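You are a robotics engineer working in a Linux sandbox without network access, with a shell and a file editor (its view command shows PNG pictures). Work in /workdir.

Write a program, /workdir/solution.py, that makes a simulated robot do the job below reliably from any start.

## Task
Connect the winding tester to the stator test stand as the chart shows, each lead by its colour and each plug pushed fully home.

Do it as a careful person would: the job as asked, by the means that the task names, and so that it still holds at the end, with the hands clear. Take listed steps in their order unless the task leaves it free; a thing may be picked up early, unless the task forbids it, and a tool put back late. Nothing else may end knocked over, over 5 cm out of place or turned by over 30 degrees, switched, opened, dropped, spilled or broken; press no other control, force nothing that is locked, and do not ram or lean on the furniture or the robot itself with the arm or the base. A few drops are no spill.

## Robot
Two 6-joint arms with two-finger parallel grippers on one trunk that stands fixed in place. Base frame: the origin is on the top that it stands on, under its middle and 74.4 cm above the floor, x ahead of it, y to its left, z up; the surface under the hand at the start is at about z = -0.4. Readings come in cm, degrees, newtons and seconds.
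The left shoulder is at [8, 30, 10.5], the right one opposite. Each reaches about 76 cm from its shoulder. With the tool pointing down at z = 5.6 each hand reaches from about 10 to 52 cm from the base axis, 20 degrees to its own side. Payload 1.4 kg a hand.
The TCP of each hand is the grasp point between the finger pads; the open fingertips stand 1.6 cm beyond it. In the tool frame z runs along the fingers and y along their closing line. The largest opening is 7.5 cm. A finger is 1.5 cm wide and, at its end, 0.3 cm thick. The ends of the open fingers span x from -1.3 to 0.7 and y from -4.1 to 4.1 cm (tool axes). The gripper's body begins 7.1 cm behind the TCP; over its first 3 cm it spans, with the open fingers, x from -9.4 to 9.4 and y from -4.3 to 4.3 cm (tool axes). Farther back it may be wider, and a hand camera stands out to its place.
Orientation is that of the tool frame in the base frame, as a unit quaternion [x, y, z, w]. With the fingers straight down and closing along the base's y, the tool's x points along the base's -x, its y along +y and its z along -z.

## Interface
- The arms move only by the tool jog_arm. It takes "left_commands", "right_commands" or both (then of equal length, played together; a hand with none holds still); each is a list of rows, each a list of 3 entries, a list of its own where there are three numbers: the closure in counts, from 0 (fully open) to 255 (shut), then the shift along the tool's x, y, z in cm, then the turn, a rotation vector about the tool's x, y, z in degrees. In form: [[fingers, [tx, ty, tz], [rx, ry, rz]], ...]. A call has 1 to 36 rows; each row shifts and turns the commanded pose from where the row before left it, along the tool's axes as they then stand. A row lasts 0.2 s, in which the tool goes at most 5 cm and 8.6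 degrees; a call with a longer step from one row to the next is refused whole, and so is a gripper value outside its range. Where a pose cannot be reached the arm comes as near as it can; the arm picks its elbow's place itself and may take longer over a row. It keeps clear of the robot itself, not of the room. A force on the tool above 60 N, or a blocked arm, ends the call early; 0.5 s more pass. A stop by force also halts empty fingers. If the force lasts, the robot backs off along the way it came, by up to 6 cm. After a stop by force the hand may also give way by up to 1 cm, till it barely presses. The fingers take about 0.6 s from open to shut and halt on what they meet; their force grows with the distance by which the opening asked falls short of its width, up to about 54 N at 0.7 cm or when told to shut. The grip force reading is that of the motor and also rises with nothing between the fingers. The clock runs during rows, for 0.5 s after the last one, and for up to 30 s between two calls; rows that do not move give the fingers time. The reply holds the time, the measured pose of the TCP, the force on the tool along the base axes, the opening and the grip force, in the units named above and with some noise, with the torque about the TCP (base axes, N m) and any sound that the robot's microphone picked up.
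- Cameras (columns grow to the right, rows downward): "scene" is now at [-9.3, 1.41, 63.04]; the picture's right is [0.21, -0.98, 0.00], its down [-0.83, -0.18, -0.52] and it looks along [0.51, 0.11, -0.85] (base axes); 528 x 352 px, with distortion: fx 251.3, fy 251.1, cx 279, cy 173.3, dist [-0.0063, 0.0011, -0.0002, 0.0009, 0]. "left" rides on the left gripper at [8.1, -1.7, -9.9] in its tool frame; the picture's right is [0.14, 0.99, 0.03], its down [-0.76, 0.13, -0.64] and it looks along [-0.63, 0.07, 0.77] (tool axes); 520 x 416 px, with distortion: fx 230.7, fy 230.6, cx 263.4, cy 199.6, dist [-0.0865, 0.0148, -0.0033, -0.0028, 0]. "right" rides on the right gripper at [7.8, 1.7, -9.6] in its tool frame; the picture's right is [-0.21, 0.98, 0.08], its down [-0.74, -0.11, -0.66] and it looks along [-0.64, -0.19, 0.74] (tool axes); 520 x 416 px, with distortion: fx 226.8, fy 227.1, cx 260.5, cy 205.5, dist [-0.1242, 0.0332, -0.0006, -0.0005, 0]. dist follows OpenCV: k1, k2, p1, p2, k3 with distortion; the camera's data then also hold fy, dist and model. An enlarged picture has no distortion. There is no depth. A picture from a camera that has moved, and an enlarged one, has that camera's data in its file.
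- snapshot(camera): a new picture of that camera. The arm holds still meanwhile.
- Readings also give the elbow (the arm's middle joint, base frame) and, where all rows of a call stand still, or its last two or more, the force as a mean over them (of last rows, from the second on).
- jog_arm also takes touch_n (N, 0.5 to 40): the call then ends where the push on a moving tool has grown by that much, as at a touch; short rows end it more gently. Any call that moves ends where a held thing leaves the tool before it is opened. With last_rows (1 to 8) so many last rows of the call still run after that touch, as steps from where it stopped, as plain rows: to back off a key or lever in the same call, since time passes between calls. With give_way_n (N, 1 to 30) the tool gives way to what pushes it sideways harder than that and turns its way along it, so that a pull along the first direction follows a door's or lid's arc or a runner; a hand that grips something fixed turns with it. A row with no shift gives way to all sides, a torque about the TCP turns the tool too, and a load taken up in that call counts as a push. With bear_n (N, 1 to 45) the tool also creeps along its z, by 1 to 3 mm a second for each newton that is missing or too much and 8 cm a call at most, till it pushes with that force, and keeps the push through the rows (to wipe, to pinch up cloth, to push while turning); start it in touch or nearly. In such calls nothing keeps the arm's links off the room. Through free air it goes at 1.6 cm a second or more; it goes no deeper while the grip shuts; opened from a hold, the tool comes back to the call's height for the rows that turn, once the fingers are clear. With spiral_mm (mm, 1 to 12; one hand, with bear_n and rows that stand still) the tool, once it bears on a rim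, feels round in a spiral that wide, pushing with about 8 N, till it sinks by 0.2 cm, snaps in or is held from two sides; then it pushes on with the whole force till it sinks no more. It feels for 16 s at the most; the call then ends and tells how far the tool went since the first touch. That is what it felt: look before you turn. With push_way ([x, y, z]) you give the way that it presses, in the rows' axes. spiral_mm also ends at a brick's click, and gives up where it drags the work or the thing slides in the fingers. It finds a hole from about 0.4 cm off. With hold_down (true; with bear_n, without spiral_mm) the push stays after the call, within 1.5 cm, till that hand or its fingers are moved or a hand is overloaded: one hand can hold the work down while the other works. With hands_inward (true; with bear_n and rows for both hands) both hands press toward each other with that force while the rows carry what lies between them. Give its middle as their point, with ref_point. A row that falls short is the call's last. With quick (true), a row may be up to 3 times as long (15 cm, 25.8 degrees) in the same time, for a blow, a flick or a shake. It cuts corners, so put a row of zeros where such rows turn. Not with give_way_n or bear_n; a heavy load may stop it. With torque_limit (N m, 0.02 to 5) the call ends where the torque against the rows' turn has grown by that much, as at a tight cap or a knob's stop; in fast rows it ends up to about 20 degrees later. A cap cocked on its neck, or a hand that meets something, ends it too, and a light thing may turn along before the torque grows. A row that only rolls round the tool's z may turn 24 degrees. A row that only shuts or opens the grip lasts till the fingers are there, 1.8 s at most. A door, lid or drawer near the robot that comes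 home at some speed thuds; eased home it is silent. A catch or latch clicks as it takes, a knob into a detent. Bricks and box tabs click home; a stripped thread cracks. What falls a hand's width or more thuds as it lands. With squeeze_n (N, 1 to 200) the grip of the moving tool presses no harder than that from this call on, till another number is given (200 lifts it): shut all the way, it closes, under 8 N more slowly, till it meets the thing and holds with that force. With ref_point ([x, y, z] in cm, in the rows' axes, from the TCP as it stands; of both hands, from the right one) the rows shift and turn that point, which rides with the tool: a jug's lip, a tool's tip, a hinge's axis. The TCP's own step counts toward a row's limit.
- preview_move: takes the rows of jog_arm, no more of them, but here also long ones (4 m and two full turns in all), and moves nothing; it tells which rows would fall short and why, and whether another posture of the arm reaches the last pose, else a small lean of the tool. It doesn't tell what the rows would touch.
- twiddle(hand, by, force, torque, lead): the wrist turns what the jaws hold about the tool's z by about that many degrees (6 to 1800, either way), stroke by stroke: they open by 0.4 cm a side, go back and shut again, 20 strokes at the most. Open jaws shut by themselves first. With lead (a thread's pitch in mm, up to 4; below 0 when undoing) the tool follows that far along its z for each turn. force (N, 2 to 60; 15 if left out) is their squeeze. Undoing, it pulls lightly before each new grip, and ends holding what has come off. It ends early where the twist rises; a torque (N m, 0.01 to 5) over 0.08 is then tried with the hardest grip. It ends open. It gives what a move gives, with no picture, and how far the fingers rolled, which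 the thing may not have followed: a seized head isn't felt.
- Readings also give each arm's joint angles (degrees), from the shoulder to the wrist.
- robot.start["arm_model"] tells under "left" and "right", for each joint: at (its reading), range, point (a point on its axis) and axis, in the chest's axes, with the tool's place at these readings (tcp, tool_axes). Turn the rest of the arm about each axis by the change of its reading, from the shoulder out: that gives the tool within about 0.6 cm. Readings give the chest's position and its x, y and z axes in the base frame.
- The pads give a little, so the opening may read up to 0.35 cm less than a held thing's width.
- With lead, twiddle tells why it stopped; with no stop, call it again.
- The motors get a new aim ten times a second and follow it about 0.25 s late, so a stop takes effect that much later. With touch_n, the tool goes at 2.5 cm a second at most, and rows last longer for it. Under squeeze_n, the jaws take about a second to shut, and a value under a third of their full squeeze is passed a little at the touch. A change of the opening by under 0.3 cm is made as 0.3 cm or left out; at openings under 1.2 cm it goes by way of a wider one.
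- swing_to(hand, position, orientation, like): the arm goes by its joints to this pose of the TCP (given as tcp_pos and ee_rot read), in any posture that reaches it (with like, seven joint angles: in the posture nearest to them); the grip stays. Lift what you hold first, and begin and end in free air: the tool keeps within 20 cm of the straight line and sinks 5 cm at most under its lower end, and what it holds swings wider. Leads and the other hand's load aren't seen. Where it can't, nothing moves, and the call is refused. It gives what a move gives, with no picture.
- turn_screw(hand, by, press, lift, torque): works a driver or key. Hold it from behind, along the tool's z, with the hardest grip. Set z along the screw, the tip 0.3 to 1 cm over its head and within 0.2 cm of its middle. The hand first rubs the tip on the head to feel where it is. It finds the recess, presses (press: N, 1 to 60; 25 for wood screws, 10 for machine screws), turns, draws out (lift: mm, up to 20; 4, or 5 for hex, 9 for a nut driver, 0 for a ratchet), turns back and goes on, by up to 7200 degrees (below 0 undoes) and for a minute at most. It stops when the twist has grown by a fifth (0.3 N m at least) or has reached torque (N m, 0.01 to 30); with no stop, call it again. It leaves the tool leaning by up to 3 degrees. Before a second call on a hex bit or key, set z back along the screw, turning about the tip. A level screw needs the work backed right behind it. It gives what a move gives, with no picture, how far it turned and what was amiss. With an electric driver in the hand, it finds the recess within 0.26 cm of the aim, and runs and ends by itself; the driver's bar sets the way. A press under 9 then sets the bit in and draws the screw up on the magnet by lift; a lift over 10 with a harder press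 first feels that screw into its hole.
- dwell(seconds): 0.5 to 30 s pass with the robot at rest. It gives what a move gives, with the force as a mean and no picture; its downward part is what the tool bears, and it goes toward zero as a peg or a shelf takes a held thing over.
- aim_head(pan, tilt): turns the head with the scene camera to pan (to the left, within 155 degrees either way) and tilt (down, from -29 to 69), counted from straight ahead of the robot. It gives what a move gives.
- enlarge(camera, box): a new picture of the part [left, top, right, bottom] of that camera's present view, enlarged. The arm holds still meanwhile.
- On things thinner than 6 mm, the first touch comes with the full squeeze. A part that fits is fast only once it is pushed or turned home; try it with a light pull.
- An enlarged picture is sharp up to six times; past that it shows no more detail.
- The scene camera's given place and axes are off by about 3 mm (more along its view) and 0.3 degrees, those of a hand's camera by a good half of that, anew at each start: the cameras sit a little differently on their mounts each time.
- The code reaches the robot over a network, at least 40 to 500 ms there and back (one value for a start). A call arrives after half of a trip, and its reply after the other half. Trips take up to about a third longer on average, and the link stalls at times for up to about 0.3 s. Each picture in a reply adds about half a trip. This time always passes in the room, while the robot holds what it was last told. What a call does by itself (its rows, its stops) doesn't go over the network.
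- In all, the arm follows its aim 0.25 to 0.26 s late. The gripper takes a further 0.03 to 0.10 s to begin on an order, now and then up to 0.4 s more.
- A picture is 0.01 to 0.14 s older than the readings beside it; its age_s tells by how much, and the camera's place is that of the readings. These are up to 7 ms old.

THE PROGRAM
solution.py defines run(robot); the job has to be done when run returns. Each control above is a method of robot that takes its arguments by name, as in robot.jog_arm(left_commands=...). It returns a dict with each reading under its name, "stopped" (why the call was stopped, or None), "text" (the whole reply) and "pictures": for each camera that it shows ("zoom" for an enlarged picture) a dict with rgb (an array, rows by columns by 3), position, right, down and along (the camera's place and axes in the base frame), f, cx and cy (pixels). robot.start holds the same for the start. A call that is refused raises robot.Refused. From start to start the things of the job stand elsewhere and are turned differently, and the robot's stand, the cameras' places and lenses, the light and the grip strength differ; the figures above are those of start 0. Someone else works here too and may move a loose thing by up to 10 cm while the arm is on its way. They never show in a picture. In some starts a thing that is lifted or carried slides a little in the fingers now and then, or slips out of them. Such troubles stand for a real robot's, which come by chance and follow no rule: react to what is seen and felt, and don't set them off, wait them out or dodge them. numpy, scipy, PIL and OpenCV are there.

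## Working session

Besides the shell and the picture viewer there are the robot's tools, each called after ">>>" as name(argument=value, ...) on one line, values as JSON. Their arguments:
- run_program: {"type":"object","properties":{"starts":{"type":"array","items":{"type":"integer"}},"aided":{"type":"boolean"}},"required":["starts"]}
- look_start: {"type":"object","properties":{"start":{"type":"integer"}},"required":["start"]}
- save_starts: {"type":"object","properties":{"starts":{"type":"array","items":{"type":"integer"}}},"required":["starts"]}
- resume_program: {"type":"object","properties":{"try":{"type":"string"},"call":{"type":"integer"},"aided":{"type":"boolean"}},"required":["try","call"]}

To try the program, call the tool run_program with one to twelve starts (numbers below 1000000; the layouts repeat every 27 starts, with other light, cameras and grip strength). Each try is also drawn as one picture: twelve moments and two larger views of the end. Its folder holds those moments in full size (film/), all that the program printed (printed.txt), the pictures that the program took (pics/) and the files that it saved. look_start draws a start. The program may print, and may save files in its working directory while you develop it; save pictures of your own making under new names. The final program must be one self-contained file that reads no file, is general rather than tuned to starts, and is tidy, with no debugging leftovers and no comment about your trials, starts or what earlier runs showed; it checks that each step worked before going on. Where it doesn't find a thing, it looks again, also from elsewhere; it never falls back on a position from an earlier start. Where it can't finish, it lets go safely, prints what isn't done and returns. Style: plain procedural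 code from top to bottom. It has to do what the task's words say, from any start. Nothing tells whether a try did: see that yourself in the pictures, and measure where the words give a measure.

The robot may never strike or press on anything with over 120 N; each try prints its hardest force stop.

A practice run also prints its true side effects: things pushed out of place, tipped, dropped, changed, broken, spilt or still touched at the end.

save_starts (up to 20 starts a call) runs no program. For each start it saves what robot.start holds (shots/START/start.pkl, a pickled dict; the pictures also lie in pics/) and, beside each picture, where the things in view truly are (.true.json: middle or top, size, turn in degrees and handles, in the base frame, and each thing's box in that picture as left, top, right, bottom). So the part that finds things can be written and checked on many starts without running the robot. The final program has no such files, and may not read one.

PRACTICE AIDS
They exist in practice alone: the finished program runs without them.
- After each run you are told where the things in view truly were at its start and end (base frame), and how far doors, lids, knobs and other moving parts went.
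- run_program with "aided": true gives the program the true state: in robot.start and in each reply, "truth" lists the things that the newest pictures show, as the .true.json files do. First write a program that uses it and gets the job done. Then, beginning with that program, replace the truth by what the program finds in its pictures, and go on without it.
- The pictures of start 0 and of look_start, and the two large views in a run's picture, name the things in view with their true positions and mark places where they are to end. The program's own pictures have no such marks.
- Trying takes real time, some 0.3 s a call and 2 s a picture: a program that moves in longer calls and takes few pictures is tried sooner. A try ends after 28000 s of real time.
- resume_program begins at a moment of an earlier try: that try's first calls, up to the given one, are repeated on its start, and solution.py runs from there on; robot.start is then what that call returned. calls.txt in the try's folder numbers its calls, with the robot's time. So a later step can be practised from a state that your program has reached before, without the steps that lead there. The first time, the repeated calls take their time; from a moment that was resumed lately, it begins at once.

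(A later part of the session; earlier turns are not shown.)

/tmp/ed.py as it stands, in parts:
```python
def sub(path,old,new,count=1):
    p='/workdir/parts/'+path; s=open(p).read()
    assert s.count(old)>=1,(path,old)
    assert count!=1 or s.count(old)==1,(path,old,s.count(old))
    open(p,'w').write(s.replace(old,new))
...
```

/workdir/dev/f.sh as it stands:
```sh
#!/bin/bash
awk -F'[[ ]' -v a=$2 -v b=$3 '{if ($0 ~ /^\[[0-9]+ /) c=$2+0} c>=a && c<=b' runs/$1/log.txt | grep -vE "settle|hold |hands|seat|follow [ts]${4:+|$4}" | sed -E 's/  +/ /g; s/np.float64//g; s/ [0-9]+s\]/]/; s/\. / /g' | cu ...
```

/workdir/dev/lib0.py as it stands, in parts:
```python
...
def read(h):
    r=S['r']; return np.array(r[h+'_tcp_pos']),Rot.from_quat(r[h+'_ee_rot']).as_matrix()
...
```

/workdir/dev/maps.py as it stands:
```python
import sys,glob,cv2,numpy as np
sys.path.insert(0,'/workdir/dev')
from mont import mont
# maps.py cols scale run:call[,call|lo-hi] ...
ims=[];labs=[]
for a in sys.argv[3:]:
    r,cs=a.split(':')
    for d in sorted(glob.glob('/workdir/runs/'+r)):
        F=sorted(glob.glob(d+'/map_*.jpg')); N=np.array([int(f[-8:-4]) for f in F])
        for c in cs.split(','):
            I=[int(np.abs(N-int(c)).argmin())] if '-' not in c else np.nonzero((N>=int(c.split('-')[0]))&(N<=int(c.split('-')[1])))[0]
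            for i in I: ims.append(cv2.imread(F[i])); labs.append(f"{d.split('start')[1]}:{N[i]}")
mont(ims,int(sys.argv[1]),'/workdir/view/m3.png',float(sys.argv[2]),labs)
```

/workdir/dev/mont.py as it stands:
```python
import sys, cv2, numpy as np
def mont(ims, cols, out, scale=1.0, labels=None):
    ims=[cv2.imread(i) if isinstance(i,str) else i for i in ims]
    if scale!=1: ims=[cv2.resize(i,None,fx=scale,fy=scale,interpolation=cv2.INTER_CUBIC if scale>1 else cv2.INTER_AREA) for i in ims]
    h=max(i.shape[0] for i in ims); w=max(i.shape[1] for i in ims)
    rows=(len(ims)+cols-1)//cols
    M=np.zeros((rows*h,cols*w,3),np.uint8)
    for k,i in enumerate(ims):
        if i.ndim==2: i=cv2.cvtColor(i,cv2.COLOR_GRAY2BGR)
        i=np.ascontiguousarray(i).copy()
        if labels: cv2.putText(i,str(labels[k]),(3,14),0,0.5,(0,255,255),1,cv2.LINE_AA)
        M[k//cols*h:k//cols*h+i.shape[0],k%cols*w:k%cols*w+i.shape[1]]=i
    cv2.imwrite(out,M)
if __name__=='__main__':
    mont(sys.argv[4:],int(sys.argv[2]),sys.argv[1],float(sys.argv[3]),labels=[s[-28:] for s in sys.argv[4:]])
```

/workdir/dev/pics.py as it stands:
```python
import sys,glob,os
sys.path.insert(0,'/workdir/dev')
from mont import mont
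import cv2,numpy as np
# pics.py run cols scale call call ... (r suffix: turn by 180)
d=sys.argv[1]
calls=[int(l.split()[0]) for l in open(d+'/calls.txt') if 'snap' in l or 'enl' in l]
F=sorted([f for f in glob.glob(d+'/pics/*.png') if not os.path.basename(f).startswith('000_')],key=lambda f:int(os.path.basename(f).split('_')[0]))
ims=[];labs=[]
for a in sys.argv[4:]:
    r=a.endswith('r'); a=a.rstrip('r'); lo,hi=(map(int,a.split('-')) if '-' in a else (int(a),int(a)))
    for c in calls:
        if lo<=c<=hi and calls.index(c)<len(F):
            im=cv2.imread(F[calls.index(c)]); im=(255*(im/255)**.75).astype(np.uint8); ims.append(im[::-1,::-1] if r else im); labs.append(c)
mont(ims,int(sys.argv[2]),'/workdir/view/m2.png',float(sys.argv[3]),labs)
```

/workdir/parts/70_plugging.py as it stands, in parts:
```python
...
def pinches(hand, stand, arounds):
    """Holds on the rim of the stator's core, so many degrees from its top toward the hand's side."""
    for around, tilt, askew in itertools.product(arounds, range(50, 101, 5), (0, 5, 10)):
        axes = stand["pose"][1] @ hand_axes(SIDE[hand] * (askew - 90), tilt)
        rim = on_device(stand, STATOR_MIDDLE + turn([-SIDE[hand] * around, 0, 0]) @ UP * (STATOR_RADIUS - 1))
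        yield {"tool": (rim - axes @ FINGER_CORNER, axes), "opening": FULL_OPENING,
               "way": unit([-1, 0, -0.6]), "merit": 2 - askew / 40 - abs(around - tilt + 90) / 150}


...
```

```bash
cd /workdir; python3 dev/maps.py 2 0.55 038_start30:115,175; dev/f.sh 038_start30 83 163 "heave" | grep "drive [lr]" | awk '{c=substr($1,2)+0} (c>83&&c<100)||(c>146)' | sed -E 's/q \[[^]]*\] //; s/lead \[[^]]*\]//' | cut -c1-80 | paste - - 
```

```text
[84] drive r 3  tcp [45.34, -42.7, 2.5] F [7.6, -1.9, 1.6] w 1.26	[85] drive r 3  tcp [41.65, -42.41, 2.55] F [7.5, -0.2, -0.1] w 1.26
[86] drive r 3  tcp [38.47, -42.04, 3.2] F [8.2, 2.6, -0.3] w 1.26	[87] drive r 1  tcp [37.46, -41.95, 3.4] F [8.1, 2.7, -0.9] w 1.26
[88] drive r 2  tcp [37.67, -41.4, 4.82] F [1.5, 2.1, -2.3] w 1.26	[89] drive r 2  tcp [36.26, -41.29, 8.1] F [5.2, 1.6, -0.7] w 1.26
[90] drive r 2  tcp [31.25, -41.36, 8.64] F [5.0, 2.1, 0.5] w 1.26	[91] drive r 2  tcp [26.62, -41.22, 8.45] F [6.0, 1.3, 1.2] w 1.26
[92] drive r 2  tcp [22.09, -40.5, 7.6] F [5.0, 0.9, 1.3] w 1.26	[93] drive r 1  tcp [22.14, -40.54, 7.57] F [3.1, 1.7, -0.8] w 1.26
[94] drive r 4  tcp [22.12, -40.57, 5.76] F [1.7, 1.0, 1.7] w 1.26	[95] drive r 4  tcp [21.79, -40.7, 2.47] F [1.7, 4.3, 5.8] w 1.26
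[96] drive r 2  tcp [21.92, -40.5, 2.52] F [-0.4, 3.0, -1.0] w 1.26	[99] drive l 56  tcp [49.03, -23.41, 14.46] F [-5.4, 4.2, -0.7] w 6.59
[147] drive l 3  tcp [38.75, 3.8, 3.57] F [5.8, -4.9, -0.9] w 1.26	[148] drive l 1  tcp [37.1, 4.93, 3.73] F [3.1, -4.1, 0.0] w 1.26
[149] drive l 2  tcp [37.52, 4.77, 6.16] F [-0.6, -0.4, -3.0] w 1.26	[150] drive l 2  tcp [36.08, 6.76, 7.7] F [0.5, -1.7, -1.6] w 1.26
[151] drive l 2  tcp [33.91, 9.63, 7.84] F [3.6, -3.9, 0.3] w 1.26	[152] drive l 2  tcp [30.38, 12.53, 7.52] F [3.9, -3.8, 0.5] w 1.26
[153] drive l 2  tcp [26.46, 14.68, 7.89] F [3.4, -2.9, 0.8] w 1.26	[154] drive l 1  tcp [26.15, 14.61, 7.83] F [-0.6, -0.1, 0.1] w 1.26
[155] drive l 4  tcp [25.92, 14.74, 4.63] F [-0.8, -0.8, 3.7] w 1.26	[156] drive l 3  tcp [25.88, 14.75, 2.01] F [-1.5, 1.3, 7.2] w 1.26
[157] drive l 2  tcp [25.88, 14.77, 2.04] F [-0.2, -0.6, 1.8] w 1.26	[159] drive r 28  tcp [48.86, -25.05, 14.32] F [3.5, -3.4, 2.1] w 4.50
[160] drive l 2  tcp [25.88, 14.77, 2.04] F [-0.5, -0.8, -0.4] w 1.26	[161] drive l 2  tcp [25.87, 14.8, 2.64] F [-1.2, 0.1, -3.5] w 1.26
[162] drive l 4  tcp [25.83, 14.82, 2.76] F [0.3, -1.4, -2.8] w 2.58	[163] drive l 7  tcp [25.72, 14.97, 8.26] F [-1.8, -0.5, -3.4] w 2.58
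```

View /workdir/view/m3.png

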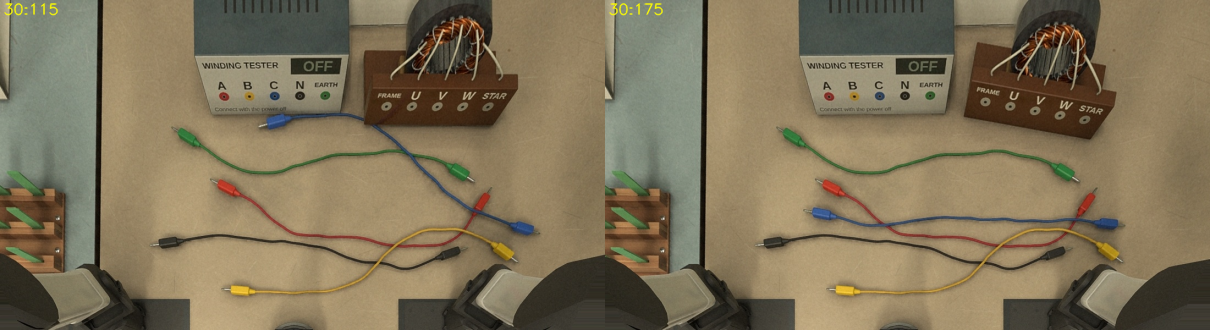

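```bash
cd /workdir; dev/f.sh 038_start30 130 168 "heave" | grep -E "drive r|travel r" | awk '{c=substr($1,2)+0} (c<137)||(c>145)' | cut -c1-140; grep "hold right" runs/038_start30/log.txt | cut -c1-120; python3 dev/pics.py runs/038_start30 2 1.1 158 | tail -1
```

```text
[130] travel right 0.00 0 6.97 [ 49.65 -24.39 17.39]
[131] drive r 19 q [-11 31 64 82 25 -91.] lead [ 0.33 0.44 0.25 -0.38 -1.1 -0.57] tcp [49.28, -24.58, 18.17] F [-4.1, 1.3, -0.5] w 7.50
[132] drive r 8 q [-11 31 73 73 24 -91.] lead [-0.06 -1.17 1.2 -1.05 -0.2 0.15] tcp [49.52, -24.73, 14.49] F [6.6, -2.8, 2.0] w 7.50
[133] drive r 5 q [-11 31 73 73 24 -91.] lead [ 0.02 -1.26 1.3 -0.05 0 0.01] tcp [49.49, -24.7, 14.49] F [6.7, -3.1, 2.6] w 7.50
[134] drive r 5 q [-11 31 74 73 24 -91.] lead [-0.01 -1.6 1.34 -0.08 0.01 -0.1 ] tcp [49.33, -24.62, 14.61] F [6.1, -3.6, 0.4] w 7.50
[135] drive r 4 q [-11 31 74 75 25 -92.] lead [ 0.11 -1.53 1.27 -1.82 -0.72 0.3 ] tcp [48.78, -24.74, 14.44] F [5.1, -4.0, 2.2] w 4.51
[136] drive r 6 q [-11 31 73 76 25 -92.] lead [ 0.09 -1.21 -2.04 1.41 -3.5 -0.06] tcp [48.65, -24.77, 14.53] F [-5.9, 4.6, -10.6] w 4.51
[146] drive r 3 q [-11 31 73 77 25 -93.] lead [ 0.14 -3.91 -3.17 0.6 -11.9 1.53] tcp [48.6, -24.82, 14.83] F [-0.9, -1.1, -15.7] w 4.50
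[159] drive r 28 q [-11 31 73 76 26 -93.] lead [ 0.06 -0.38 0.98 -1.02 -1.29 1.39] tcp [48.86, -25.05, 14.32] F [3.5, -3.4, 2.1] w 4.50
[164] drive r 4 q [-11 31 73 76 26 -93.] lead [ 0.07 -0.42 1.01 -1.14 -1.37 1.49] tcp [48.84, -25.07, 14.29] F [0.6, 0.1, 0.3] w 7.50
[165] drive r 6 q [-11 31 64 85 26 -93.] lead [ 0.04 1.35 -1.01 0.43 0.01 0.01] tcp [48.55, -25.0, 17.88] F [-6.8, 4.2, -2.4] w 7.50
[165] travel right 0.00 0 16.97 [ 26 -42 25.]
[166] drive r 19 q [-32 -28 99 71 90 -4.] lead [-0.03 -0.18 0.81 -0.96 0.95 0.85] tcp [24.67, -41.79, 26.0] F [1.5, 0.1, 2.4] w 7.50
[130 190s] hold right 2.65 (('z14r10a12.4c1.6s14', array([-11.,  31.,  74.,  73.,  24., -91.])), array([-0.86,  0.  , -0
```

View /workdir/view/m2.png

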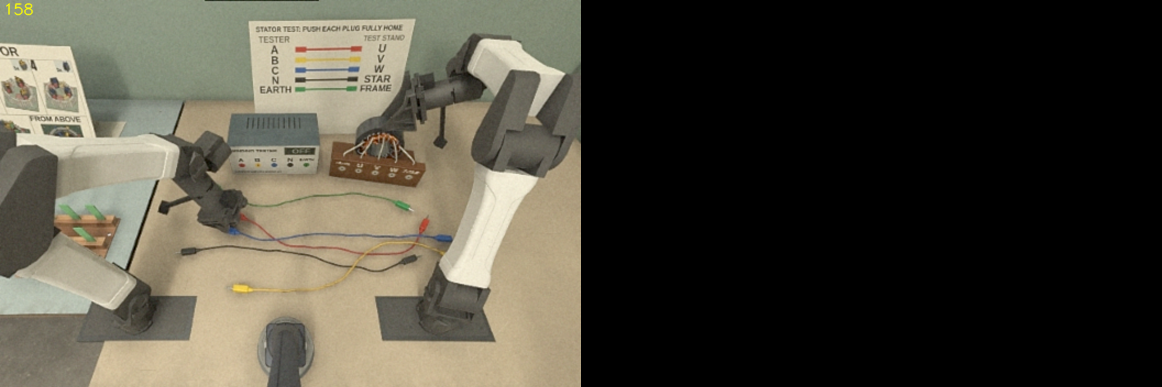

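```bash
cd /workdir; python3 dev/sum.py 035 | cut -c1-50; grep -hE "follow stand" runs/035_start32/log.txt | awk '{print $1,$7,$8,$9,$10}' | cut -d'{' -f1 | tr '\n' ' '; grep -B40 "shut 4" runs/035_start32/log.txt | grep " hold " | cut -c1-70
```

```text
## 8 [10/10 t:0.0,0.0,-0 s:0.6,-0.2,2] | 64 blu>s 
## 27 [10/10 t:0.0,0.0,-0 s:0.0,0.0,-0] | 64 gre>t
## 28 [10/10 s:0.0,-0.0,0 t:2.5,1.9,-7] | 55 FREE 
## 29 [7/10 t:0.0,0.0,-0 s:-0.2,0.4,-2] | 64 blu>s
## 30 [0/10 t:0.0,0.0,0 s:0.0,0.0,0] | 64 blu>s rr
## 32 [7/10 t:0.0,0.0,0 s:2.1,0.1,-8] | 64 blu>t l
## 34 [9/10 t:-0.7,-0.1,2 s:0.0,-0.0,0] | 64 blu>t
## 36 [9/10 s:0.0,0.0,-0 t:1.8,0.1,-1] | 63 blu>t 
## 38 [6/10 t:0.0,0.0,0 s:0.7,1.1,-6] | 64 gre>t l
## 40 [6/10 t:0.0,0.0,0 s:0.0,0.0,-0] | 64 blu>s r
## 42 [5/10 t:0.0,0.0,0 s:0.0,0.0,-0] | 62 red>s r
## 43 [9/10 t:4.7,-0.2,-5 s:0.0,0.0,0] | 62 red>s 
[46 [ 42.09 -11.92 -2.7 [54 [ 42.09 -11.92 -2.7 [121 [ 42.09 -11.92 -2.7 [158 [ 42.09 -11.92 -2.69] [192 [ 42.09 -11.92 -2.69] [231 [ 42.09 -11.91 -2.69] [281 [ 42.09 -11.91 -2.69] [325 [ 42.09 -11.91 -2.69] [390 [ 42.09 -11.92 -2.7 [445 [ 42.09 -11.91 -2.7 [550 [ 42.54 -11.86 -4.83] [589 [ 43.13 -11.85 -6.69] [622 [ 43.64 -11.84 -8.59] [684 [ 44.13 -11.81 -10.69] [737 [ 44.13 -11.81 -10.68] [772 [ 44.13 -11.81 -10.69] [842 [ 44.14 -11.82 -10.67] [920 [ 44.15 -11.81 -10.72] [948 [ 44.15 -11.82 -10.71] [983 [ 44.15 -11.82 -10.71] [996 [ 44.15 -11.82 -10.71] [1053 [ 44.15 -11.82 -10.72] [517 879s] hold right 2.75 (('z13r9a2.4c2.3s13', array([ -1.,  32.,  8
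[628 1070s] hold right 2.71 (('z13r10a2.4c3.1s14', array([ -3.,  27., 
[628 1070s] hold left 0.00 None
[654 1125s] hold right 2.73 (('z13r10a2.5c3.1s14', array([ -3.,  27., 
[812 1543s] hold left 2.80 (('z13r11a2.5c2.0s10', array([ 24.,  57.,  
[887 1682s] hold right 2.28 (('z14r14a0.4c0.7s14', array([  2.,  24., 
```

```bash
cd /workdir; python3 - <<'EOF'
exec(open('/workdir/dev/ed.py').read())
sub('70_plugging.py','2 - askew / 40','2 - askew / 15')
EOF
python3 dev/build.py; rm -rf /tmp/parts_039; cp -r parts /tmp/parts_039; df -h /workdir | tail -1
```

```text
[] 2132 lines
/dev/vda        252G   15G   68G  18% /
```

>>> run_program(starts=[31,33,37,39,41,44,45,46,57,69])

```text
start 31: the program ran to its end; ended at 1119 s after 823 calls; force stops 0; side effects: none; picture: runs/039_start31/film.png
truly, at the start (base frame, cm): red test lead middle [29.5, -4.0, -0.1]; red plug middle [28.7, 20.0, 0.3], turned -132.0 degrees; red plug middle [33.2, -28.1, 0.3], turned -14.0 degrees; yellow test lead middle [27.1, -16.7, -0.1]; yellow plug middle [23.5, 9.2, 0.3], turned 112.0 degrees; yellow plug middle [30.7, -42.7, 0.3], turned 107.0 degrees; blue test lead middle [41.5, 1.8, -0.1]; blue plug middle [39.3, 27.5, 0.3], turned -43.0 degrees; blue plug middle [44.5, -24.1, 0.3], turned -18.0 degrees; black test lead middle [17.7, -1.1, -0.1]; black plug middle [17.3, 23.4, 0.3], turned 27.0 degrees; black plug middle [27.5, -24.8, 0.3], turned 8.0 degrees; green test lead middle [38.2, 1.7, 0.0]; green plug middle [42.7, 27.4, 0.3], turned 23.0 degrees; green plug middle [36.2, -24.3, 0.3], turned -174.0 degrees; stator test stand middle [53.1, -20.4, 6.9], turned -86.0 degrees
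truly, at the end (base frame, cm): red test lead middle [31.3, -2.8, 1.3]; red plug middle [39.3, 15.5, 3.6], turned -64.0 degrees; red plug middle [45.0, -16.5, 3.6], turned 111.0 degrees; yellow test lead middle [31.4, -6.2, 1.6]; yellow plug middle [40.3, 11.3, 3.6], turned -59.0 degrees; yellow plug middle [45.3, -20.9, 3.6], turned 108.0 degrees; blue test lead middle [32.4, -10.4, 1.5]; blue plug middle [41.3, 7.0, 3.6], turned -62.0 degrees; blue plug middle [45.6, -25.3, 3.6], turned 126.0 degrees; black test lead middle [32.8, -15.0, 1.4]; black plug middle [42.2, 2.7, 3.6], turned -87.0 degrees; black plug middle [45.9, -29.7, 3.6], turned 115.0 degrees; green test lead middle [33.1, -2.4, 2.1]; green plug middle [43.3, -1.6, 3.6], turned 103.0 degrees; green plug middle [44.6, -12.2, 3.6], turned 94.0 degrees; phase separator middle [24.0, 47.8, 4.6], turned -86.0 degrees

start 33: the program ran to its end; ended at 1142 s after 789 calls; force stops 0; side effects: none; picture: runs/039_start33/film.png
truly, at the start (base frame, cm): red test lead middle [29.5, -15.1, -0.4]; red plug middle [30.2, 10.9, -0.2], turned -143.0 degrees; red plug middle [28.2, -41.2, -0.2], turned -2.0 degrees; yellow test lead middle [15.0, -3.3, -0.6]; yellow plug middle [13.8, 20.3, -0.2], turned -61.0 degrees; yellow plug middle [15.3, -27.0, -0.2], turned -67.0 degrees; blue test lead middle [37.9, -7.1, -0.6]; blue plug middle [39.7, 19.0, -0.2], turned -160.0 degrees; blue plug middle [36.3, -33.1, -0.2], turned -9.0 degrees; black test lead middle [25.9, -7.1, -0.6]; black plug middle [20.5, 16.4, -0.2], turned -174.0 degrees; black plug middle [25.4, -29.1, -0.2], turned 14.0 degrees; green test lead middle [27.2, -6.5, -0.2]; green plug middle [25.5, 17.9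, -0.2], turned -121.0 degrees; green plug middle [30.9, -30.0, -0.2], turned -148.0 degrees; stator test stand middle [47.0, -24.9, 6.2], turned -87.0 degrees
truly, at the end (base frame, cm): red test lead middle [30.8, -5.5, 0.7]; red plug middle [42.8, 11.5, 3.0], turned -85.0 degrees; red plug middle [39.2, -21.0, 3.0], turned -97.0 degrees; yellow test lead middle [29.8, -8.7, 1.2]; yellow plug middle [42.8, 7.3, 3.0], turned -68.0 degrees; yellow plug middle [39.3, -25.3, 3.0], turned 156.0 degrees; blue test lead middle [30.7, -12.9, 0.6]; blue plug middle [42.8, 3.0, 3.0], turned -79.0 degrees; blue plug middle [39.5, -29.5, 3.0], turned 145.0 degrees; black test lead middle [30.6, -17.1, 1.0]; black plug middle [42.8, -1.2, 3.0], turned -82.0 degrees; black plug middle [39.8, -33.7, 3.0], turned 105.0 degrees; green test lead middle [28.5, -9.8, 1.0]; green plug middle [42.8, -5.5, 3.0], turned -83.0 degrees; green plug middle [39.0, -16.7, 3.0], turned 103.0 degrees; phase separator middle [29.2, 43.2, 3.9], turned -93.0 degrees

start 37: the program ran to its end; ended at 1468 s after 917 calls; force stops 0; side effects: none; picture: runs/039_start37/film.png
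truly, at the start (base frame, cm): red test lead middle [23.7, -9.3, -0.3]; red plug middle [31.9, 13.4, 0.1], turned -86.0 degrees; red plug middle [21.7, -33.1, 0.1], turned -150.0 degrees; yellow test lead middle [20.3, -9.6, -0.3]; yellow plug middle [20.1, 13.7, 0.1], turned -40.0 degrees; yellow plug middle [15.1, -30.8, 0.1], turned -134.0 degrees; blue test lead middle [37.6, 4.8, 0.2]; blue plug middle [37.7, 29.5, 0.1], turned -45.0 degrees; blue plug middle [36.8, -20.9, 0.1], turned 175.0 degrees; black test lead middle [37.3, 4.6, -0.1]; black plug middle [42.1, 30.1, 0.1], turned 104.0 degrees; black plug middle [29.1, -19.8, 0.1], turned -153.0 degrees; green test lead middle [33.2, -8.9, -0.3]; green plug middle [36.7, 16.8, 0.1], turned -84.0 degrees; green plug middle [29.6, -34.5, 0.1], turned -64.0 degrees; stator test stand middle [46.9, -15.9, 6.5], turned -101.0 degrees
truly, at the end (base frame, cm): red test lead middle [30.3, 5.5, 1.1]; red plug middle [43.9, 20.2, 3.3], turned -59.0 degrees; red plug middle [40.4, -10.3, 3.3], turned 90.0 degrees; yellow test lead middle [29.8, 2.2, 1.3]; yellow plug middle [43.8, 15.9, 3.3], turned -76.0 degrees; yellow plug middle [39.4, -14.4, 3.3], turned 108.0 degrees; blue test lead middle [31.4, -3.5, 1.9]; blue plug middle [43.8, 11.7, 3.3], turned 81.0 degrees; blue plug middle [38.7, -18.6, 3.3], turned -101.0 degrees; black test lead middle [30.0, -4.3, 1.2]; black plug middle [43.6, 7.5, 3.3], turned -89.0 degrees; black plug middle [37.9, -22.8, 3.3], turned -101.0 degrees; green test lead middle [30.6, 0.9, 1.2]; green plug middle [43.5, 3.2, 3.3], turned -88.0 degrees; green plug middle [41.1, -6.1, 3.3], turned -101.0 degrees; phase separator middle [30.1, 54.2, 4.2], turned -100.0 degrees

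start 39: the program ran to its end; ended at 1835 s after 1011 calls; force stops 0; side effects: none; picture: runs/039_start39/film.png
truly, at the start (base frame, cm): red test lead middle [32.4, -5.0, -0.7]; red plug middle [37.2, 17.4, -0.3], turned -49.0 degrees; red plug middle [29.3, -29.5, -0.3], turned -84.0 degrees; yellow test lead middle [24.0, -13.7, -0.7]; yellow plug middle [21.4, 11.4, -0.3], turned -41.0 degrees; blue test lead middle [41.6, -0.7, -0.7]; blue plug middle [46.0, 24.9, -0.3], turned -160.0 degrees; blue plug middle [37.2, -26.3, -0.3], turned -18.0 degrees; black test lead middle [24.1, 2.6, -0.6]; black plug middle [24.9, 27.7, -0.3], turned -58.0 degrees; black plug middle [19.1, -22.1, -0.3], turned 171.0 degrees; green test lead middle [35.5, -18.1, -0.7]; green plug middle [36.5, 6.8, -0.3], turned -12.0 degrees; green plug middle [32.8, -42.7, -0.3], turned -94.0 degrees; stator test stand middle [48.5, -26.9, 5.8], turned -98.0 degrees; phase separator middle [35.5, 46.6, 3.6], turned -97.0 degrees
truly, at the end (base frame, cm): red test lead middle [33.2, -3.6, 0.6]; red plug middle [45.2, 12.8, 2.7], turned -96.0 degrees; red plug middle [41.9, -21.8, 2.7], turned -105.0 degrees; yellow test lead middle [32.7, -8.5, 1.1]; yellow plug middle [44.6, 8.8, 2.8], turned -101.0 degrees; yellow plug middle [41.3, -25.9, 2.7], turned -179.0 degrees; blue test lead middle [32.7, -10.2, 0.4]; blue plug middle [43.8, 4.8, 2.7], turned -97.0 degrees; blue plug middle [40.7, -29.9, 2.7], turned -99.0 degrees; black test lead middle [31.6, -14.7, 1.0]; black plug middle [43.0, 0.8, 2.7], turned -89.0 degrees; black plug middle [40.1, -33.9, 2.7], turned 102.0 degrees; green test lead middle [31.6, -10.6, 0.5]; green plug middle [42.3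, -3.2, 2.7], turned 57.0 degrees; green plug middle [42.5, -17.8, 2.7], turned -123.0 degrees; phase separator middle [29.5, 47.4, 3.6], turned -97.0 degrees

start 41: the program ran to its end; ended at 1340 s after 885 calls; force stops 0; side effects: none; picture: runs/039_start41/film.png
truly, at the start (base frame, cm): red test lead middle [34.1, -1.4, 0.3]; red plug middle [44.6, 22.5, 0.6], turned -76.0 degrees; red plug middle [25.4, -26.0, 0.6], turned 95.0 degrees; yellow test lead middle [20.9, 3.1, 0.5]; yellow plug middle [28.4, 22.9, 0.8], turned -35.0 degrees; yellow plug middle [14.9, -21.2, 0.6], turned -76.0 degrees; blue test lead middle [37.7, -4.8, 0.3]; blue plug middle [49.8, 18.0, 0.6], turned 44.0 degrees; blue plug middle [28.0, -28.9, 0.6], turned 120.0 degrees; black test lead middle [27.0, -7.8, 0.2]; black plug middle [22.6, 16.2, 0.6], turned -57.0 degrees; black plug middle [20.8, -32.3, 0.6], turned 144.0 degrees; green test lead middle [33.0, -16.7, 0.2]; green plug middle [36.0, 9.0, 0.6], turned 89.0 degrees; green plug middle [35.8, -41.0, 0.6], turned 137.0 degrees; stator test stand middle [44.9, -26.4, 7.0], turned -92.0 degrees
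truly, at the end (base frame, cm): red test lead middle [34.6, -2.9, 1.6]; red plug middle [46.2, 10.0, 3.8], turned -95.0 degrees; red plug middle [45.8, -19.9, 3.8], turned -135.0 degrees; yellow test lead middle [34.8, -8.4, 2.4]; yellow plug middle [45.2, 5.8, 3.8], turned -102.0 degrees; yellow plug middle [44.8, -24.1, 3.8], turned 82.0 degrees; blue test lead middle [32.7, -13.4, 1.4]; blue plug middle [44.3, 1.6, 3.8], turned 60.0 degrees; blue plug middle [43.7, -28.3, 3.8], turned 86.0 degrees; black test lead middle [32.4, -14.2, 1.9]; black plug middle [43.4, -2.6, 3.8], turned -83.0 degrees; black plug middle [42.7, -32.4, 3.8], turned 85.0 degrees; green test lead middle [34.3, -14.8, 1.8]; green plug middle [42.6, -6.7, 3.8], turned -103.0 degrees; green plug middle [46.8, -15.8, 3.8], turned 78.0 degrees; phase separator middle [28.1, 49.2, 4.7], turned -104.0 degrees

start 44: the program ran to its end; ended at 1763 s after 998 calls; force stops 0; side effects: none; picture: runs/039_start44/film.png
truly, at the start (base frame, cm): red test lead middle [35.2, -16.3, 0.1]; red plug middle [32.9, 8.4, 0.3], turned -90.0 degrees; red plug middle [35.4, -41.6, 0.3], turned 174.0 degrees; yellow test lead middle [19.6, 3.9, 0.1]; yellow plug middle [27.8, 25.3, 0.3], turned -162.0 degrees; yellow plug middle [26.0, -19.6, 0.3], turned -140.0 degrees; blue test lead middle [40.6, -3.7, 0.0]; blue plug middle [45.2, 21.1, 0.3], turned 171.0 degrees; blue plug middle [35.3, -28.1, 0.3], turned 104.0 degrees; black test lead middle [23.0, 6.0, 0.0]; black plug middle [37.0, 25.8, 0.3], turned 0.0 degrees; black plug middle [16.2, -17.8, 0.3], turned -44.0 degrees; green test lead middle [32.2, -15.4, 0.1]; green plug middle [37.2, 9.5, 0.3], turned 53.0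 degrees; green plug middle [29.7, -38.7, 0.3], turned -111.0 degrees; stator test stand middle [47.5, -27.1, 6.5], turned -101.0 degrees
truly, at the end (base frame, cm): red test lead middle [41.9, 0.6, 2.2]; red plug middle [53.0, 19.5, 3.4], turned -115.0 degrees; red plug middle [41.2, -21.6, 3.4], turned -124.0 degrees; yellow test lead middle [39.9, -3.1, 3.4]; yellow plug middle [51.1, 15.9, 3.4], turned -58.0 degrees; yellow plug middle [40.2, -25.5, 3.4], turned 79.0 degrees; blue test lead middle [39.8, -7.2, 2.3]; blue plug middle [49.2, 12.2, 3.4], turned -114.0 degrees; blue plug middle [39.5, -29.6, 3.4], turned -104.0 degrees; black test lead middle [37.9, -11.0, 3.2]; black plug middle [47.3, 8.6, 3.4], turned -120.0 degrees; black plug middle [38.7, -33.6, 3.4], turned -108.0 degrees; green test lead middle [36.7, -4.2, 1.4]; green plug middle [45.4, 5.1, 3.4], turned -58.0 degrees; green plug middle [42.0, -17.6, 3.4], turned 92.0 degrees; phase separator middle [25.7, 49.4, 4.1], turned -99.0 degrees

start 45: the program ran to its end; ended at 2207 s after 1379 calls; force stops 0; side effects: none; picture: runs/039_start45/film.png
truly, at the start (base frame, cm): red test lead middle [36.4, 0.8, -0.1]; red plug middle [40.8, 23.6, 0.2], turned 45.0 degrees; red plug middle [26.2, -22.3, 0.2], turned 163.0 degrees; yellow test lead middle [18.5, 3.1, -0.2]; yellow plug middle [19.3, 27.4, 0.2], turned -38.0 degrees; yellow plug middle [14.1, -20.5, 0.2], turned -51.0 degrees; blue test lead middle [45.1, -0.8, -0.1]; blue plug middle [52.5, 21.3, 0.6], turned -67.0 degrees; blue plug middle [40.5, -26.4, 0.2], turned 175.0 degrees; black test lead middle [23.5, 1.5, -0.2]; black plug middle [28.0, 23.6, 0.2], turned -80.0 degrees; black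 plug middle [19.2, -22.6, 0.2], turned -9.0 degrees; green test lead middle [37.7, -10.2, -0.1]; green plug middle [40.3, 13.3, 0.2], turned -6.0 degrees; green plug middle [31.5, -33.4, 0.2], turned -138.0 degrees; stator test stand middle [50.5, -23.9, 6.6], turned -92.0 degrees
truly, at the end (base frame, cm): red test lead middle [36.5, 0.7, 1.5]; red plug middle [45.0, 14.7, 3.8], turned -125.0 degrees; red plug middle [43.0, -19.3, 3.4], turned 114.0 degrees; yellow test lead middle [35.2, -3.8, 2.6]; yellow plug middle [44.6, 10.5, 3.8], turned -150.0 degrees; yellow plug middle [42.8, -23.6, 3.4], turned 114.0 degrees; blue test lead middle [40.8, 0.5, 0.0]; blue plug middle [51.7, 21.1, 0.5], turned -61.0 degrees; blue plug middle [34.6, -18.4, 1.5], turned -126.0 degrees; black test lead middle [20.2, 0.5, -0.2]; black plug middle [30.3, 22.6, 0.2], turned -87.0 degrees; black plug middle [21.1, -24.8, 0.2], turned -168.0 degrees; green test lead middle [34.3, -4.3, 2.1]; green plug middle [32.7, 9.6, 0.6], turned 167.0 degrees; green plug middle [43.3, -15.1, 3.4], turned -103.0 degrees; phase separator middle [24.8, 50.1, 4.1], turned -98.0 degrees
Not done: the blue lead is not home in the tester.
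Not done: the blue lead is not home in the stand.
Not done: the black lead is not home in the tester.
Not done: the black lead is not home in the stand.
Not done: the green lead is not home in the tester.

start 46: the program ran to its end; ended at 1619 s after 1098 calls; force stops 0; side effects: none; picture: runs/039_start46/film.png
truly, at the start (base frame, cm): red test lead middle [29.7, -4.0, -0.5]; red plug middle [36.6, 19.5, -0.1], turned -15.0 degrees; red plug middle [23.6, -28.6, -0.1], turned 25.0 degrees; yellow test lead middle [19.3, -13.0, -0.5]; yellow plug middle [23.4, 10.7, -0.1], turned -167.0 degrees; blue test lead middle [42.2, 0.8, -0.4]; blue plug middle [52.2, 24.2, -0.1], turned 36.0 degrees; blue plug middle [32.1, -23.0, -0.1], turned -37.0 degrees; black test lead middle [26.6, -0.7, -0.5]; black plug middle [30.9, 25.1, -0.1], turned 154.0 degrees; black plug middle [22.3, -26.4, -0.1], turned -73.0 degrees; green test lead middle [36.3, -8.8, -0.5]; green plug middle [39.6, 13.4, -0.1], turned 155.0 degrees; green plug middle [30.1, -31.8, -0.1], turned -40.0 degrees; stator test stand middle [45.6, -28.4, 6.4], turned -101.0 degrees; phase separator middle [34.7, 50.5, 4.1], turned -98.0 degrees
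truly, at the end (base frame, cm): red test lead middle [35.7, -5.7, 1.1]; red plug middle [45.4, 12.5, 3.1], turned -90.0 degrees; red plug middle [45.9, -24.5, 3.1], turned -137.0 degrees; yellow test lead middle [35.4, -9.5, 1.4]; yellow plug middle [44.8, 8.3, 3.2], turned -113.0 degrees; yellow plug middle [45.4, -28.7, 3.1], turned 102.0 degrees; blue test lead middle [36.4, -12.4, 0.7]; blue plug middle [44.3, 4.0, 3.1], turned -95.0 degrees; blue plug middle [44.9, -33.0, 3.1], turned -98.0 degrees; black test lead middle [35.3, -16.7, 1.3]; black plug middle [43.9, -0.2, 3.1], turned -81.0 degrees; black plug middle [44.3, -37.2, 3.1], turned -114.0 degrees; green test lead middle [33.8, -13.6, 1.0]; green plug middle [43.4, -4.5, 3.2], turned -107.0 degrees; green plug middle [46.6, -20.3, 3.1], turned -97.0 degrees; phase separator middle [28.3, 51.4, 4.1], turned -98.0 degrees

start 57: the program ran to its end; ended at 3187 s after 1786 calls; force stops 0; side effects: none; picture: runs/039_start57/film.png
truly, at the start (base frame, cm): red test lead middle [22.0, -11.6, 0.2]; red plug middle [30.0, 12.3, 0.6], turned 172.0 degrees; red plug middle [27.6, -33.5, 0.6], turned -170.0 degrees; yellow test lead middle [16.5, -14.6, 0.4]; yellow plug middle [11.5, 10.0, 0.6], turned -13.0 degrees; blue test lead middle [43.9, -17.8, 0.2]; blue plug middle [40.7, 8.2, 0.6], turned 136.0 degrees; blue plug middle [47.2, -43.8, 0.6], turned 90.0 degrees; black test lead middle [19.0, -3.1, 0.2]; black plug middle [20.1, 22.7, 0.6], turned 163.0 degrees; black plug middle [18.3, -28.3, 0.6], turned -142.0 degrees; green test lead middle [35.4, -5.0, 0.2]; green plug middle [39.3, 19.4, 0.6], turned 68.0 degrees; green plug middle [32.6, -30.0, 0.6],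 turned -43.0 degrees; stator test stand middle [47.9, -24.3, 7.3], turned -89.0 degrees; phase separator middle [27.6, 44.3, 4.5], turned -91.0 degrees
truly, at the end (base frame, cm): red test lead middle [31.4, -5.8, 1.7]; red plug middle [42.3, 11.9, 3.8], turned -72.0 degrees; red plug middle [40.7, -21.0, 4.1], turned 164.0 degrees; yellow test lead middle [32.3, -10.6, 2.1]; yellow plug middle [42.4, 7.6, 3.8], turned -83.0 degrees; yellow plug middle [42.3, -25.1, 4.0], turned -74.0 degrees; blue test lead middle [36.1, -10.3, 0.4]; blue plug middle [38.0, 5.1, 0.6], turned 21.0 degrees; blue plug middle [24.9, -13.3, 1.3], turned -93.0 degrees; black test lead middle [33.6, -18.1, 2.2]; black plug middle [42.5, -1.1, 3.8], turned -81.0 degrees; black plug middle [45.7, -33.0, 3.9], turned -105.0 degrees; green test lead middle [29.5, -14.1, 1.2]; green plug middle [42.5, -5.4, 3.8], turned -85.0 degrees; green plug middle [39.1, -17.0, 4.2], turned -68.0 degrees; phase separator middle [21.8, 44.4, 4.5], turned -91.0 degrees
Not done: the blue lead is not home in the tester.
Not done: the blue lead is not home in the stand.

start 69: the program ran to its end; ended at 1477 s after 935 calls; force stops 0; side effects: none; picture: runs/039_start69/film.png
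truly, at the start (base frame, cm): red test lead middle [35.7, -15.2, -0.1]; red plug middle [45.6, 8.7, 0.2], turned -167.0 degrees; red plug middle [27.2, -39.8, 0.2], turned 22.0 degrees; yellow test lead middle [16.0, 6.8, -0.2]; yellow plug middle [24.3, 27.8, 0.2], turned -168.0 degrees; yellow plug middle [20.6, -17.0, 0.2], turned -55.0 degrees; blue test lead middle [39.7, 2.1, -0.2]; blue plug middle [40.2, 28.1, 0.2], turned -147.0 degrees; blue plug middle [38.8, -24.0, 0.2], turned -18.0 degrees; black test lead middle [30.7, 0.0, -0.2]; black plug middle [27.1, 24.6, 0.2], turned -78.0 degrees; black plug middle [27.8, -24.5, 0.2], turned -84.0 degrees; green test lead middle [36.8, -2.4, 0.1]; green plug middle [43.2, 20.5, 0.3], turned -118.0 degrees; green plug middle [35.6, -27.5, 0.3], turned -84.0 degrees; stator test stand middle [50.5, -24.7, 6.5], turned -76.0 degrees
truly, at the end (base frame, cm): red test lead middle [39.2, -3.0, 1.0]; red plug middle [48.6, 16.3, 3.3], turned -103.0 degrees; red plug middle [42.3, -22.5, 3.3], turned 120.0 degrees; yellow test lead middle [37.9, -7.0, 3.0]; yellow plug middle [47.4, 12.3, 3.3], turned -98.0 degrees; yellow plug middle [43.4, -26.5, 3.3], turned 131.0 degrees; blue test lead middle [38.4, -10.8, 1.0]; blue plug middle [46.3, 8.3, 3.3], turned -97.0 degrees; blue plug middle [44.3, -30.5, 3.3], turned -79.0 degrees; black test lead middle [37.9, -15.3, 2.9]; black plug middle [45.2, 4.3, 3.3], turned -106.0 degrees; black plug middle [45.3, -34.5, 3.3], turned -137.0 degrees; green test lead middle [30.9, -7.6, 1.1]; green plug middle [44.1, 0.3, 3.3], turned -98.0 degrees; green plug middle [41.2, -18.5, 3.3], turned 142.0 degrees; phase separator middle [29.0, 50.7, 4.1], turned -96.0 degrees
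```

```bash
cd /workdir; python3 dev/sum.py 039 | sed -E 's/<([0-9]+):laid>/L/g'
```

```text
## 31 [10/10 s:0.0,0.0,-0 t:-0.3,0.0,-0] | 55 FREE green left <72:braced True> | 151 blu>t llfw s5x2 <218:no way blue 1> | 218 TUG blue right 40. -15. 1. <227:tugged 0.35> SETB | 240 blu>s rrdi s5x2 | 291 gre>t rrdi <318:not held> L SETB | 347 gre>s rrdi s5x2 | 398 gre>t rrfw s5x2 | 471 red>s rrdi s5x3 | 522 red>t llfw s5x3 | 594 yel>s rrdi s5x2 | 645 yel>t llfw s5x2 | 715 bla>s rrdi s5x2 | 763 bla>t rrdi s5x2 END 823 1115s
## 33 [10/10 t:0.0,-0.0,0 s:0.0,0.0,-0] | 64 blu>t llfw s7x7 f2 | 151 blu>s rrfw s5x4 | 224 red>s rrdi s5x5 | 285 red>t llfl L | 322 red>t lldi s5x3 | 376 gre>t rrdi s5x3 | 431 gre>s rrfw <442:slip 3.20> s7x6 | 511 bla>t rrdi s5x4 f2 | 577 bla>s rrdi s5x4 | 640 yel>t llfw s5x4 | 712 yel>s rrfw s5x4 END 789 1137s
## 37 [10/10 t:0.0,0.0,-0 s:0.0,0.0,0] | 64 bla>t llfw s5x5 | 137 bla>s rrfw s5x4 | 210 blu>t lldi s7x5 | 266 blu>s rrfw <317:not held> L <325:SNAG [-1 3 3 -6 -0 -0.]> SETB | 347 blu>s rrdi <354:wide 0.44 3.30> s11x11 | 420 gre>t llfw SETB | 463 gre>t lldi s5x4 | 513 gre>s llfw s5x4 | 584 red>t lldi s5x4 | 636 red>s lldi s11x9 | 711 yel>t rlfw <725:NO SPOT> L SETB | 746 yel>t llfl L | 785 yel>t lldi s5x4 | 838 yel>s rrfw s7x6 END 917 1460s
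## 39 [10/10 t:0.0,0.0,0 s:0.0,0.0,0] | 64 blu>t llfw s5x5 | 135 blu>s rrfw s5x5 | 223 gre>s rrdi s7x5 | 279 gre>t rrfw <291:slip 3.40> <338:slipped 5 [ 0.35 -0.18 0.23]>  FALSE last@5(1.42) SETB(l4f1) | 350 AGAIN green tester short s9x9 | 404 red>t lldi s5x4 | 460 red>s rrfw s7x6 f3 | 570 yel>s rrdi s5x7 f3 | 653 yel>t llfw SETB | 703 yel>t lldi s7x5 | 764 bla>t llfw s7x8 f2 | 853 bla>s rrfl L | 892 bla>s rrfw SETB | 931 bla>s rrfw s7x5 END 1011 1823s
## 41 [10/10 t:0.0,0.1,-0 s:7.5,1.8,-12] | 64 blu>s rrfw <98:not held> L SETB | 126 blu>s rrdi <160:slid 5 0.40> <162:slid 5 0.60> <164:slid 5 0.80> <166:slid 6 0.90> <168:slid 6 1.00> <170:slid 6 0.30> s6x7 | 187 blu>t llfw s5x9 | 278 red>t lldi s5x2 | 331 red>s rrfw <392:slid 5 0.60> <394:slid 5 0.60> <396:slid 6 0.70> <398:slid 6 0.80> <400:slid 6 0.90> <402:NO PANEL {'cal> s6x7 | 419 gre>s rrdi <457:slid 5 0.70> <459:slid 5 0.70> s6x7 | 489 gre>t rrfw <501:slip -4.30> SETB | 533 gre>t rrdi s5x4 | 597 yel>t lldi s5x4 | 653 yel>s lrfw L | 689 yel>s rrdi s5x4 | 746 bla>s rrfw s5x4 | 817 bla>t rrdi s5x5 END 885 1334s
## 44 [10/10 t:0.0,-0.0,0 s:-0.0,0.0,-0] | 64 red>s rrfw s5x2 | 128 red>t llfw s5x1 | 197 blu>t llfw s5x1 f2 | 276 blu>s rrfw s5x1 | 340 gre>s rrdi s5x1 | 388 gre>t llfw L SETB(l36f10) | 579 gre>t lldi s5x1 | 629 bla>t lldi s5x2 | 682 bla>s lrfw <696:NO SPOT> L SETB | 712 bla>s rrfl L | 752 bla>s rrfw <761:wide 0.21 0.10> s5x1 | 822 yel>s rrfw s5x1 | 885 yel>t llfl L | 925 yel>t llfw s5x1 END 998 1750s
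## 45 [5/10 t:-0.0,-0.5,1 s:0.0,0.0,-0] | 68 blu>s rrfw <103:SNAG [-3 -3 2 6 4 -6.]> <104:not held> L <106:SNAG [-1 1 -2 5 3 0.]> SETB | 130 blu>s rrdi <138:wide 0.32 2.70> <143:wide 0.28 2.70> L | 172 blu>s rrfw <181:wide 0.36 2.40> <187:wide 0.13 2.30> <206:SNAG [-3 -3 1 5 7 -6.]> <207:not held> L SETB | 233 blu>s rrfw <243:wide 0.28 1.10> <249:wide 0.32 1.10> L | 278 blu>s rrfw <310:SNAG [-3 -2 1 4 5 -6.]> <311:not held> L SETB | 329 TUG blue right 37. -11. 1. <339:tugged 0.34> | 354 red>s rrfw s5x2 | 420 red>t llfw SETB | 459 red>t lldi <496:NO PANEL {'cal> s5x2 | 513 gre>s rrfw s5x3 | 584 gre>t rrfw <596:slip 4.80> SETB | 612 gre>t rrdi <643:NO PANEL {'cal> L SETB(l1f0) | 674 gre>t rrdi <704:NO PANEL {'cal> L SETB | 730 TUG green left 30. 14. 1. <738:tugged 0.34> | 753 bla>t lldi <776:NO PANEL {'cal> L SETB | 806 bla>t lldi <831:NO PANEL {'cal> L SETB | 861 bla>t llfw <895:NO PANEL {'cal> L SETB | 921 TUG black left 19. 21. 1. <930:tugged 0.30> | 945 yel>t llfw <995:NO PANEL {'cal> <1010:NO PANEL {'cal> s5x4 f4 | 1057 yel>s rrfl L | 1095 yel>s rrfw s5x2 | 1157 gre>t rrfw <1168:wide 0.21 0.10> <1174:wide 0.21 0.00> <1181:slip 3.00> <1210:not held> L SETB | 1238 gre>t rrfw <1249:wide 0.47 0.00> <1255:wide 0.40 0.00> <1261:wide 0.25 0.00> TF2.62@1262 SETB | 1275 gre>t rrfw <1286:wide 0.40 0.00> <1292:wide 0.32 0.00> <1298:wide 0.21 0.00> TF2.55@1299 SETB | 1310 TUG green left 35. 3. 1. <1315:tugged 1.44> | 1334 blu>s rrdi <1344:wide 0.28 1.40> <1358:SNAG [-4 -2 1 4 9 -7.]> <1359:not held> L <1362:SNAG [-0 1 -1 5 2 1.]> SETB END 1379 2202s
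## 46 [10/10 t:0.0,0.0,0 s:7.2,-1.7,4] | 64 blu>t llfw s7x4 | 136 blu>s rrfw <201:slid 5 0.50> <203:slid 6 0.50> s6x5 | 222 gre>t rrdi s11x8 f2 | 296 gre>s rrfw <346:slid 5 0.30> <350:slid 5 0.60> <352:slid 6 0.70> <354:slid 6 0.50> <356:slid 6 0.80> <358:slid 6 1.10> <360:NO PANEL {'cal> <361:slipped 6 [0.22 0.08 0.06]>  FALSE last@6(1.12) SETB(l3f1) | 373 AGAIN green stand short <403:stuck 8 [1.2 0.01 0 ]> <404:no hold None> s6x6 | 435 red>t lldi s5x4 | 491 red>s rrfw TF0.00@502 SETB | 516 red>s rrfw s5x3 f3 | 602 bla>t llfw s7x5 | 676 bla>s rrfw L SETB(l22f10) | 838 bla>s rrdi <878:slid 5 0.30> <880:slid 6 0.50> <882:slid 6 0.50> <884:slid 6 0.30> <885:stuck 8 [ 0.37 -0.06 0.02]> <886:no hold None> <894:slid 6 0.40> <896:slid 6 0.30> <897:stuck 8 [ 1.27 -0.09 0.01]>  FALSE last@6(1.28) SETB(l4f1) | 909 AGAIN black stand short s6x5 | 950 yel>s rrfw s6x6 | 1020 yel>t llfw s5x4 END 1098 1615s
## 57 [8/10 t:0.0,0.0,-0 s:2.0,0.0,21] | 55 FREE blue right | 116 FREE blue left <127:wide 0.21 3.60> <133:wide 0.25 3.30> <153: the held thing left the tool; the c> | 176 FREE blue right <187:wide 0.21 4.30> <193:wide 0.25 4.60> <194:meet the other arm; short by 1.3 cm > <194:braced False> <195:meet the other arm; short by 0.9 cm > | 266 gre>t rrdi <288:not held> L SETB | 315 blu>s rrdi <326:wide 0.36 2.70> <330:wide 0.32 2.70> L | 356 blu>s rrdi <456:NO PANEL {'cal> <461:NO PANEL {'cal> L SETB(l17f10) | 490 blu>s rrdi <499:wide 0.43 3.00> <505:wide 0.43 2.90> <511:wide 0.32 3.00> L | 540 blu>s rrdi <549:wide 0.43 3.10> <555:wide 0.32 3.10> L | 584 blu>s rrfw <593:wide 0.47 2.80> <599:wide 0.32 2.70> L SETB | 628 blu>s rrfw <638:wide 0.47 2.50> <643:wide 0.47 2.50> <654:heard: thud> <654: the held thing left the tool; the c> SETB | 668 TUG blue right 31. -30. 1. <678:tugged 0.37> |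 693 gre>t rrdi s5x5 | 750 gre>s rrfw s5x5 | 825 red>t llfw s5x6 | 899 red>s rrfw <911:slip 2.20> s5x4 | 972 bla>t rrdi s5x6 | 1032 bla>s rrfw <1085:slid 5 0.90> <1087:slid 5 0.70> <1089:slid 5 0.60> <1091:slid 5 1.00> <1093:slid 5 0.30> <1095:slid 6 0.40> s6x7 | 1114 yel>s rrfw s5x5 | 1193 yel>t llfl L | 1233 yel>t lldi <1244:wide 0.17 2.90> s5x6 | 1303 blu>s rrdi <1314:wide 0.47 5.60> <1320:wide 0.58 6.00> <1326:wide 0.47 6.20> TF2.55@1327 SETB | 1346 blu>s rrfw <1357:wide 0.54 6.60> <1363:wide 0.62 6.80> <1369:wide 0.40 7.10> L <1374:heard: thud> <1374: the held thing left the tool; the c> SETB | 1396 blu>s rrdi <1403:wide 0.47 7.60> <1409:wide 0.47 7.50> <1415:wide 0.47 7.60> TF2.55@1416 SETB | 1427 TUG blue right 27. -28. 1. <1437:tugged 0.30> | 1456 blu>s rrdi <1465:wide 0.47 2.20> <1470:wide 0.51 2.10> <1475:wide 0.47 2.10> TF2.55@1476 SETB | 1495 blu>s rrfw <1505:wide 0.51 2.10> <1510:wide 0.47 2.00> <1516:wide 0.36 2.10> L SETB | 1542 blu>s rrfw <1551:wide 0.36 3.40> <1555:wide 0.14 3.40> L SETB | 1576 TUG blue right 27. -19. 1. <1585:tugged 0.37> | 1600 blu>s rrfw <1610:wide 0.14 0.00> <1615:wide 0.14 0.00> <1620:slip -2.30> <1648:not held> L <1656:SNAG [ 2 -2 0 -1 -6 4.]> SETB | 1679 blu>s rrfw <1688:wide 0.25 0.00> <1693:wide 0.32 0.10> <1693:slip -2.30> L <1698: the held thing left the tool; the c> SETB | 1720 blu>s rrfw <1732:slip -2.90> <1738:SNAG [ 0 -1 0 -1 -6 -2.]> SETB | 1754 TUG blue right 34. -13. 1. <1762: the held thing left the tool; the c> <1763:tugged 0.00> END 1786 3174s
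## 69 [10/10 t:-0.0,0.0,-0 s:0.0,0.0,-0] | 62 red>s rrfw s5x4 | 134 red>t llfw s5x4 | 209 gre>t lldi s5x4 | 267 gre>s rrfw SETB | 308 gre>s rrdi s5x3 | 371 blu>t llfw s5x4 | 440 blu>s rrfw <452:slip 5.60> SETB | 482 blu>s rrdi s5x4 | 542 bla>s rrfw s5x2 | 610 bla>t llfl L | 644 bla>t llfw s9x10 f8 | 802 yel>t lldi s5x4 | 860 yel>s rrfw s5x4 END 935 1470s
```

```bash
cd /workdir; ls runs/039_start45 | grep map | head -3; python3 dev/maps.py 2 0.58 039_start45:56 039_start57:113,173,232
```

```text
map_0052.jpg
map_0060.jpg
map_0122.jpg
```

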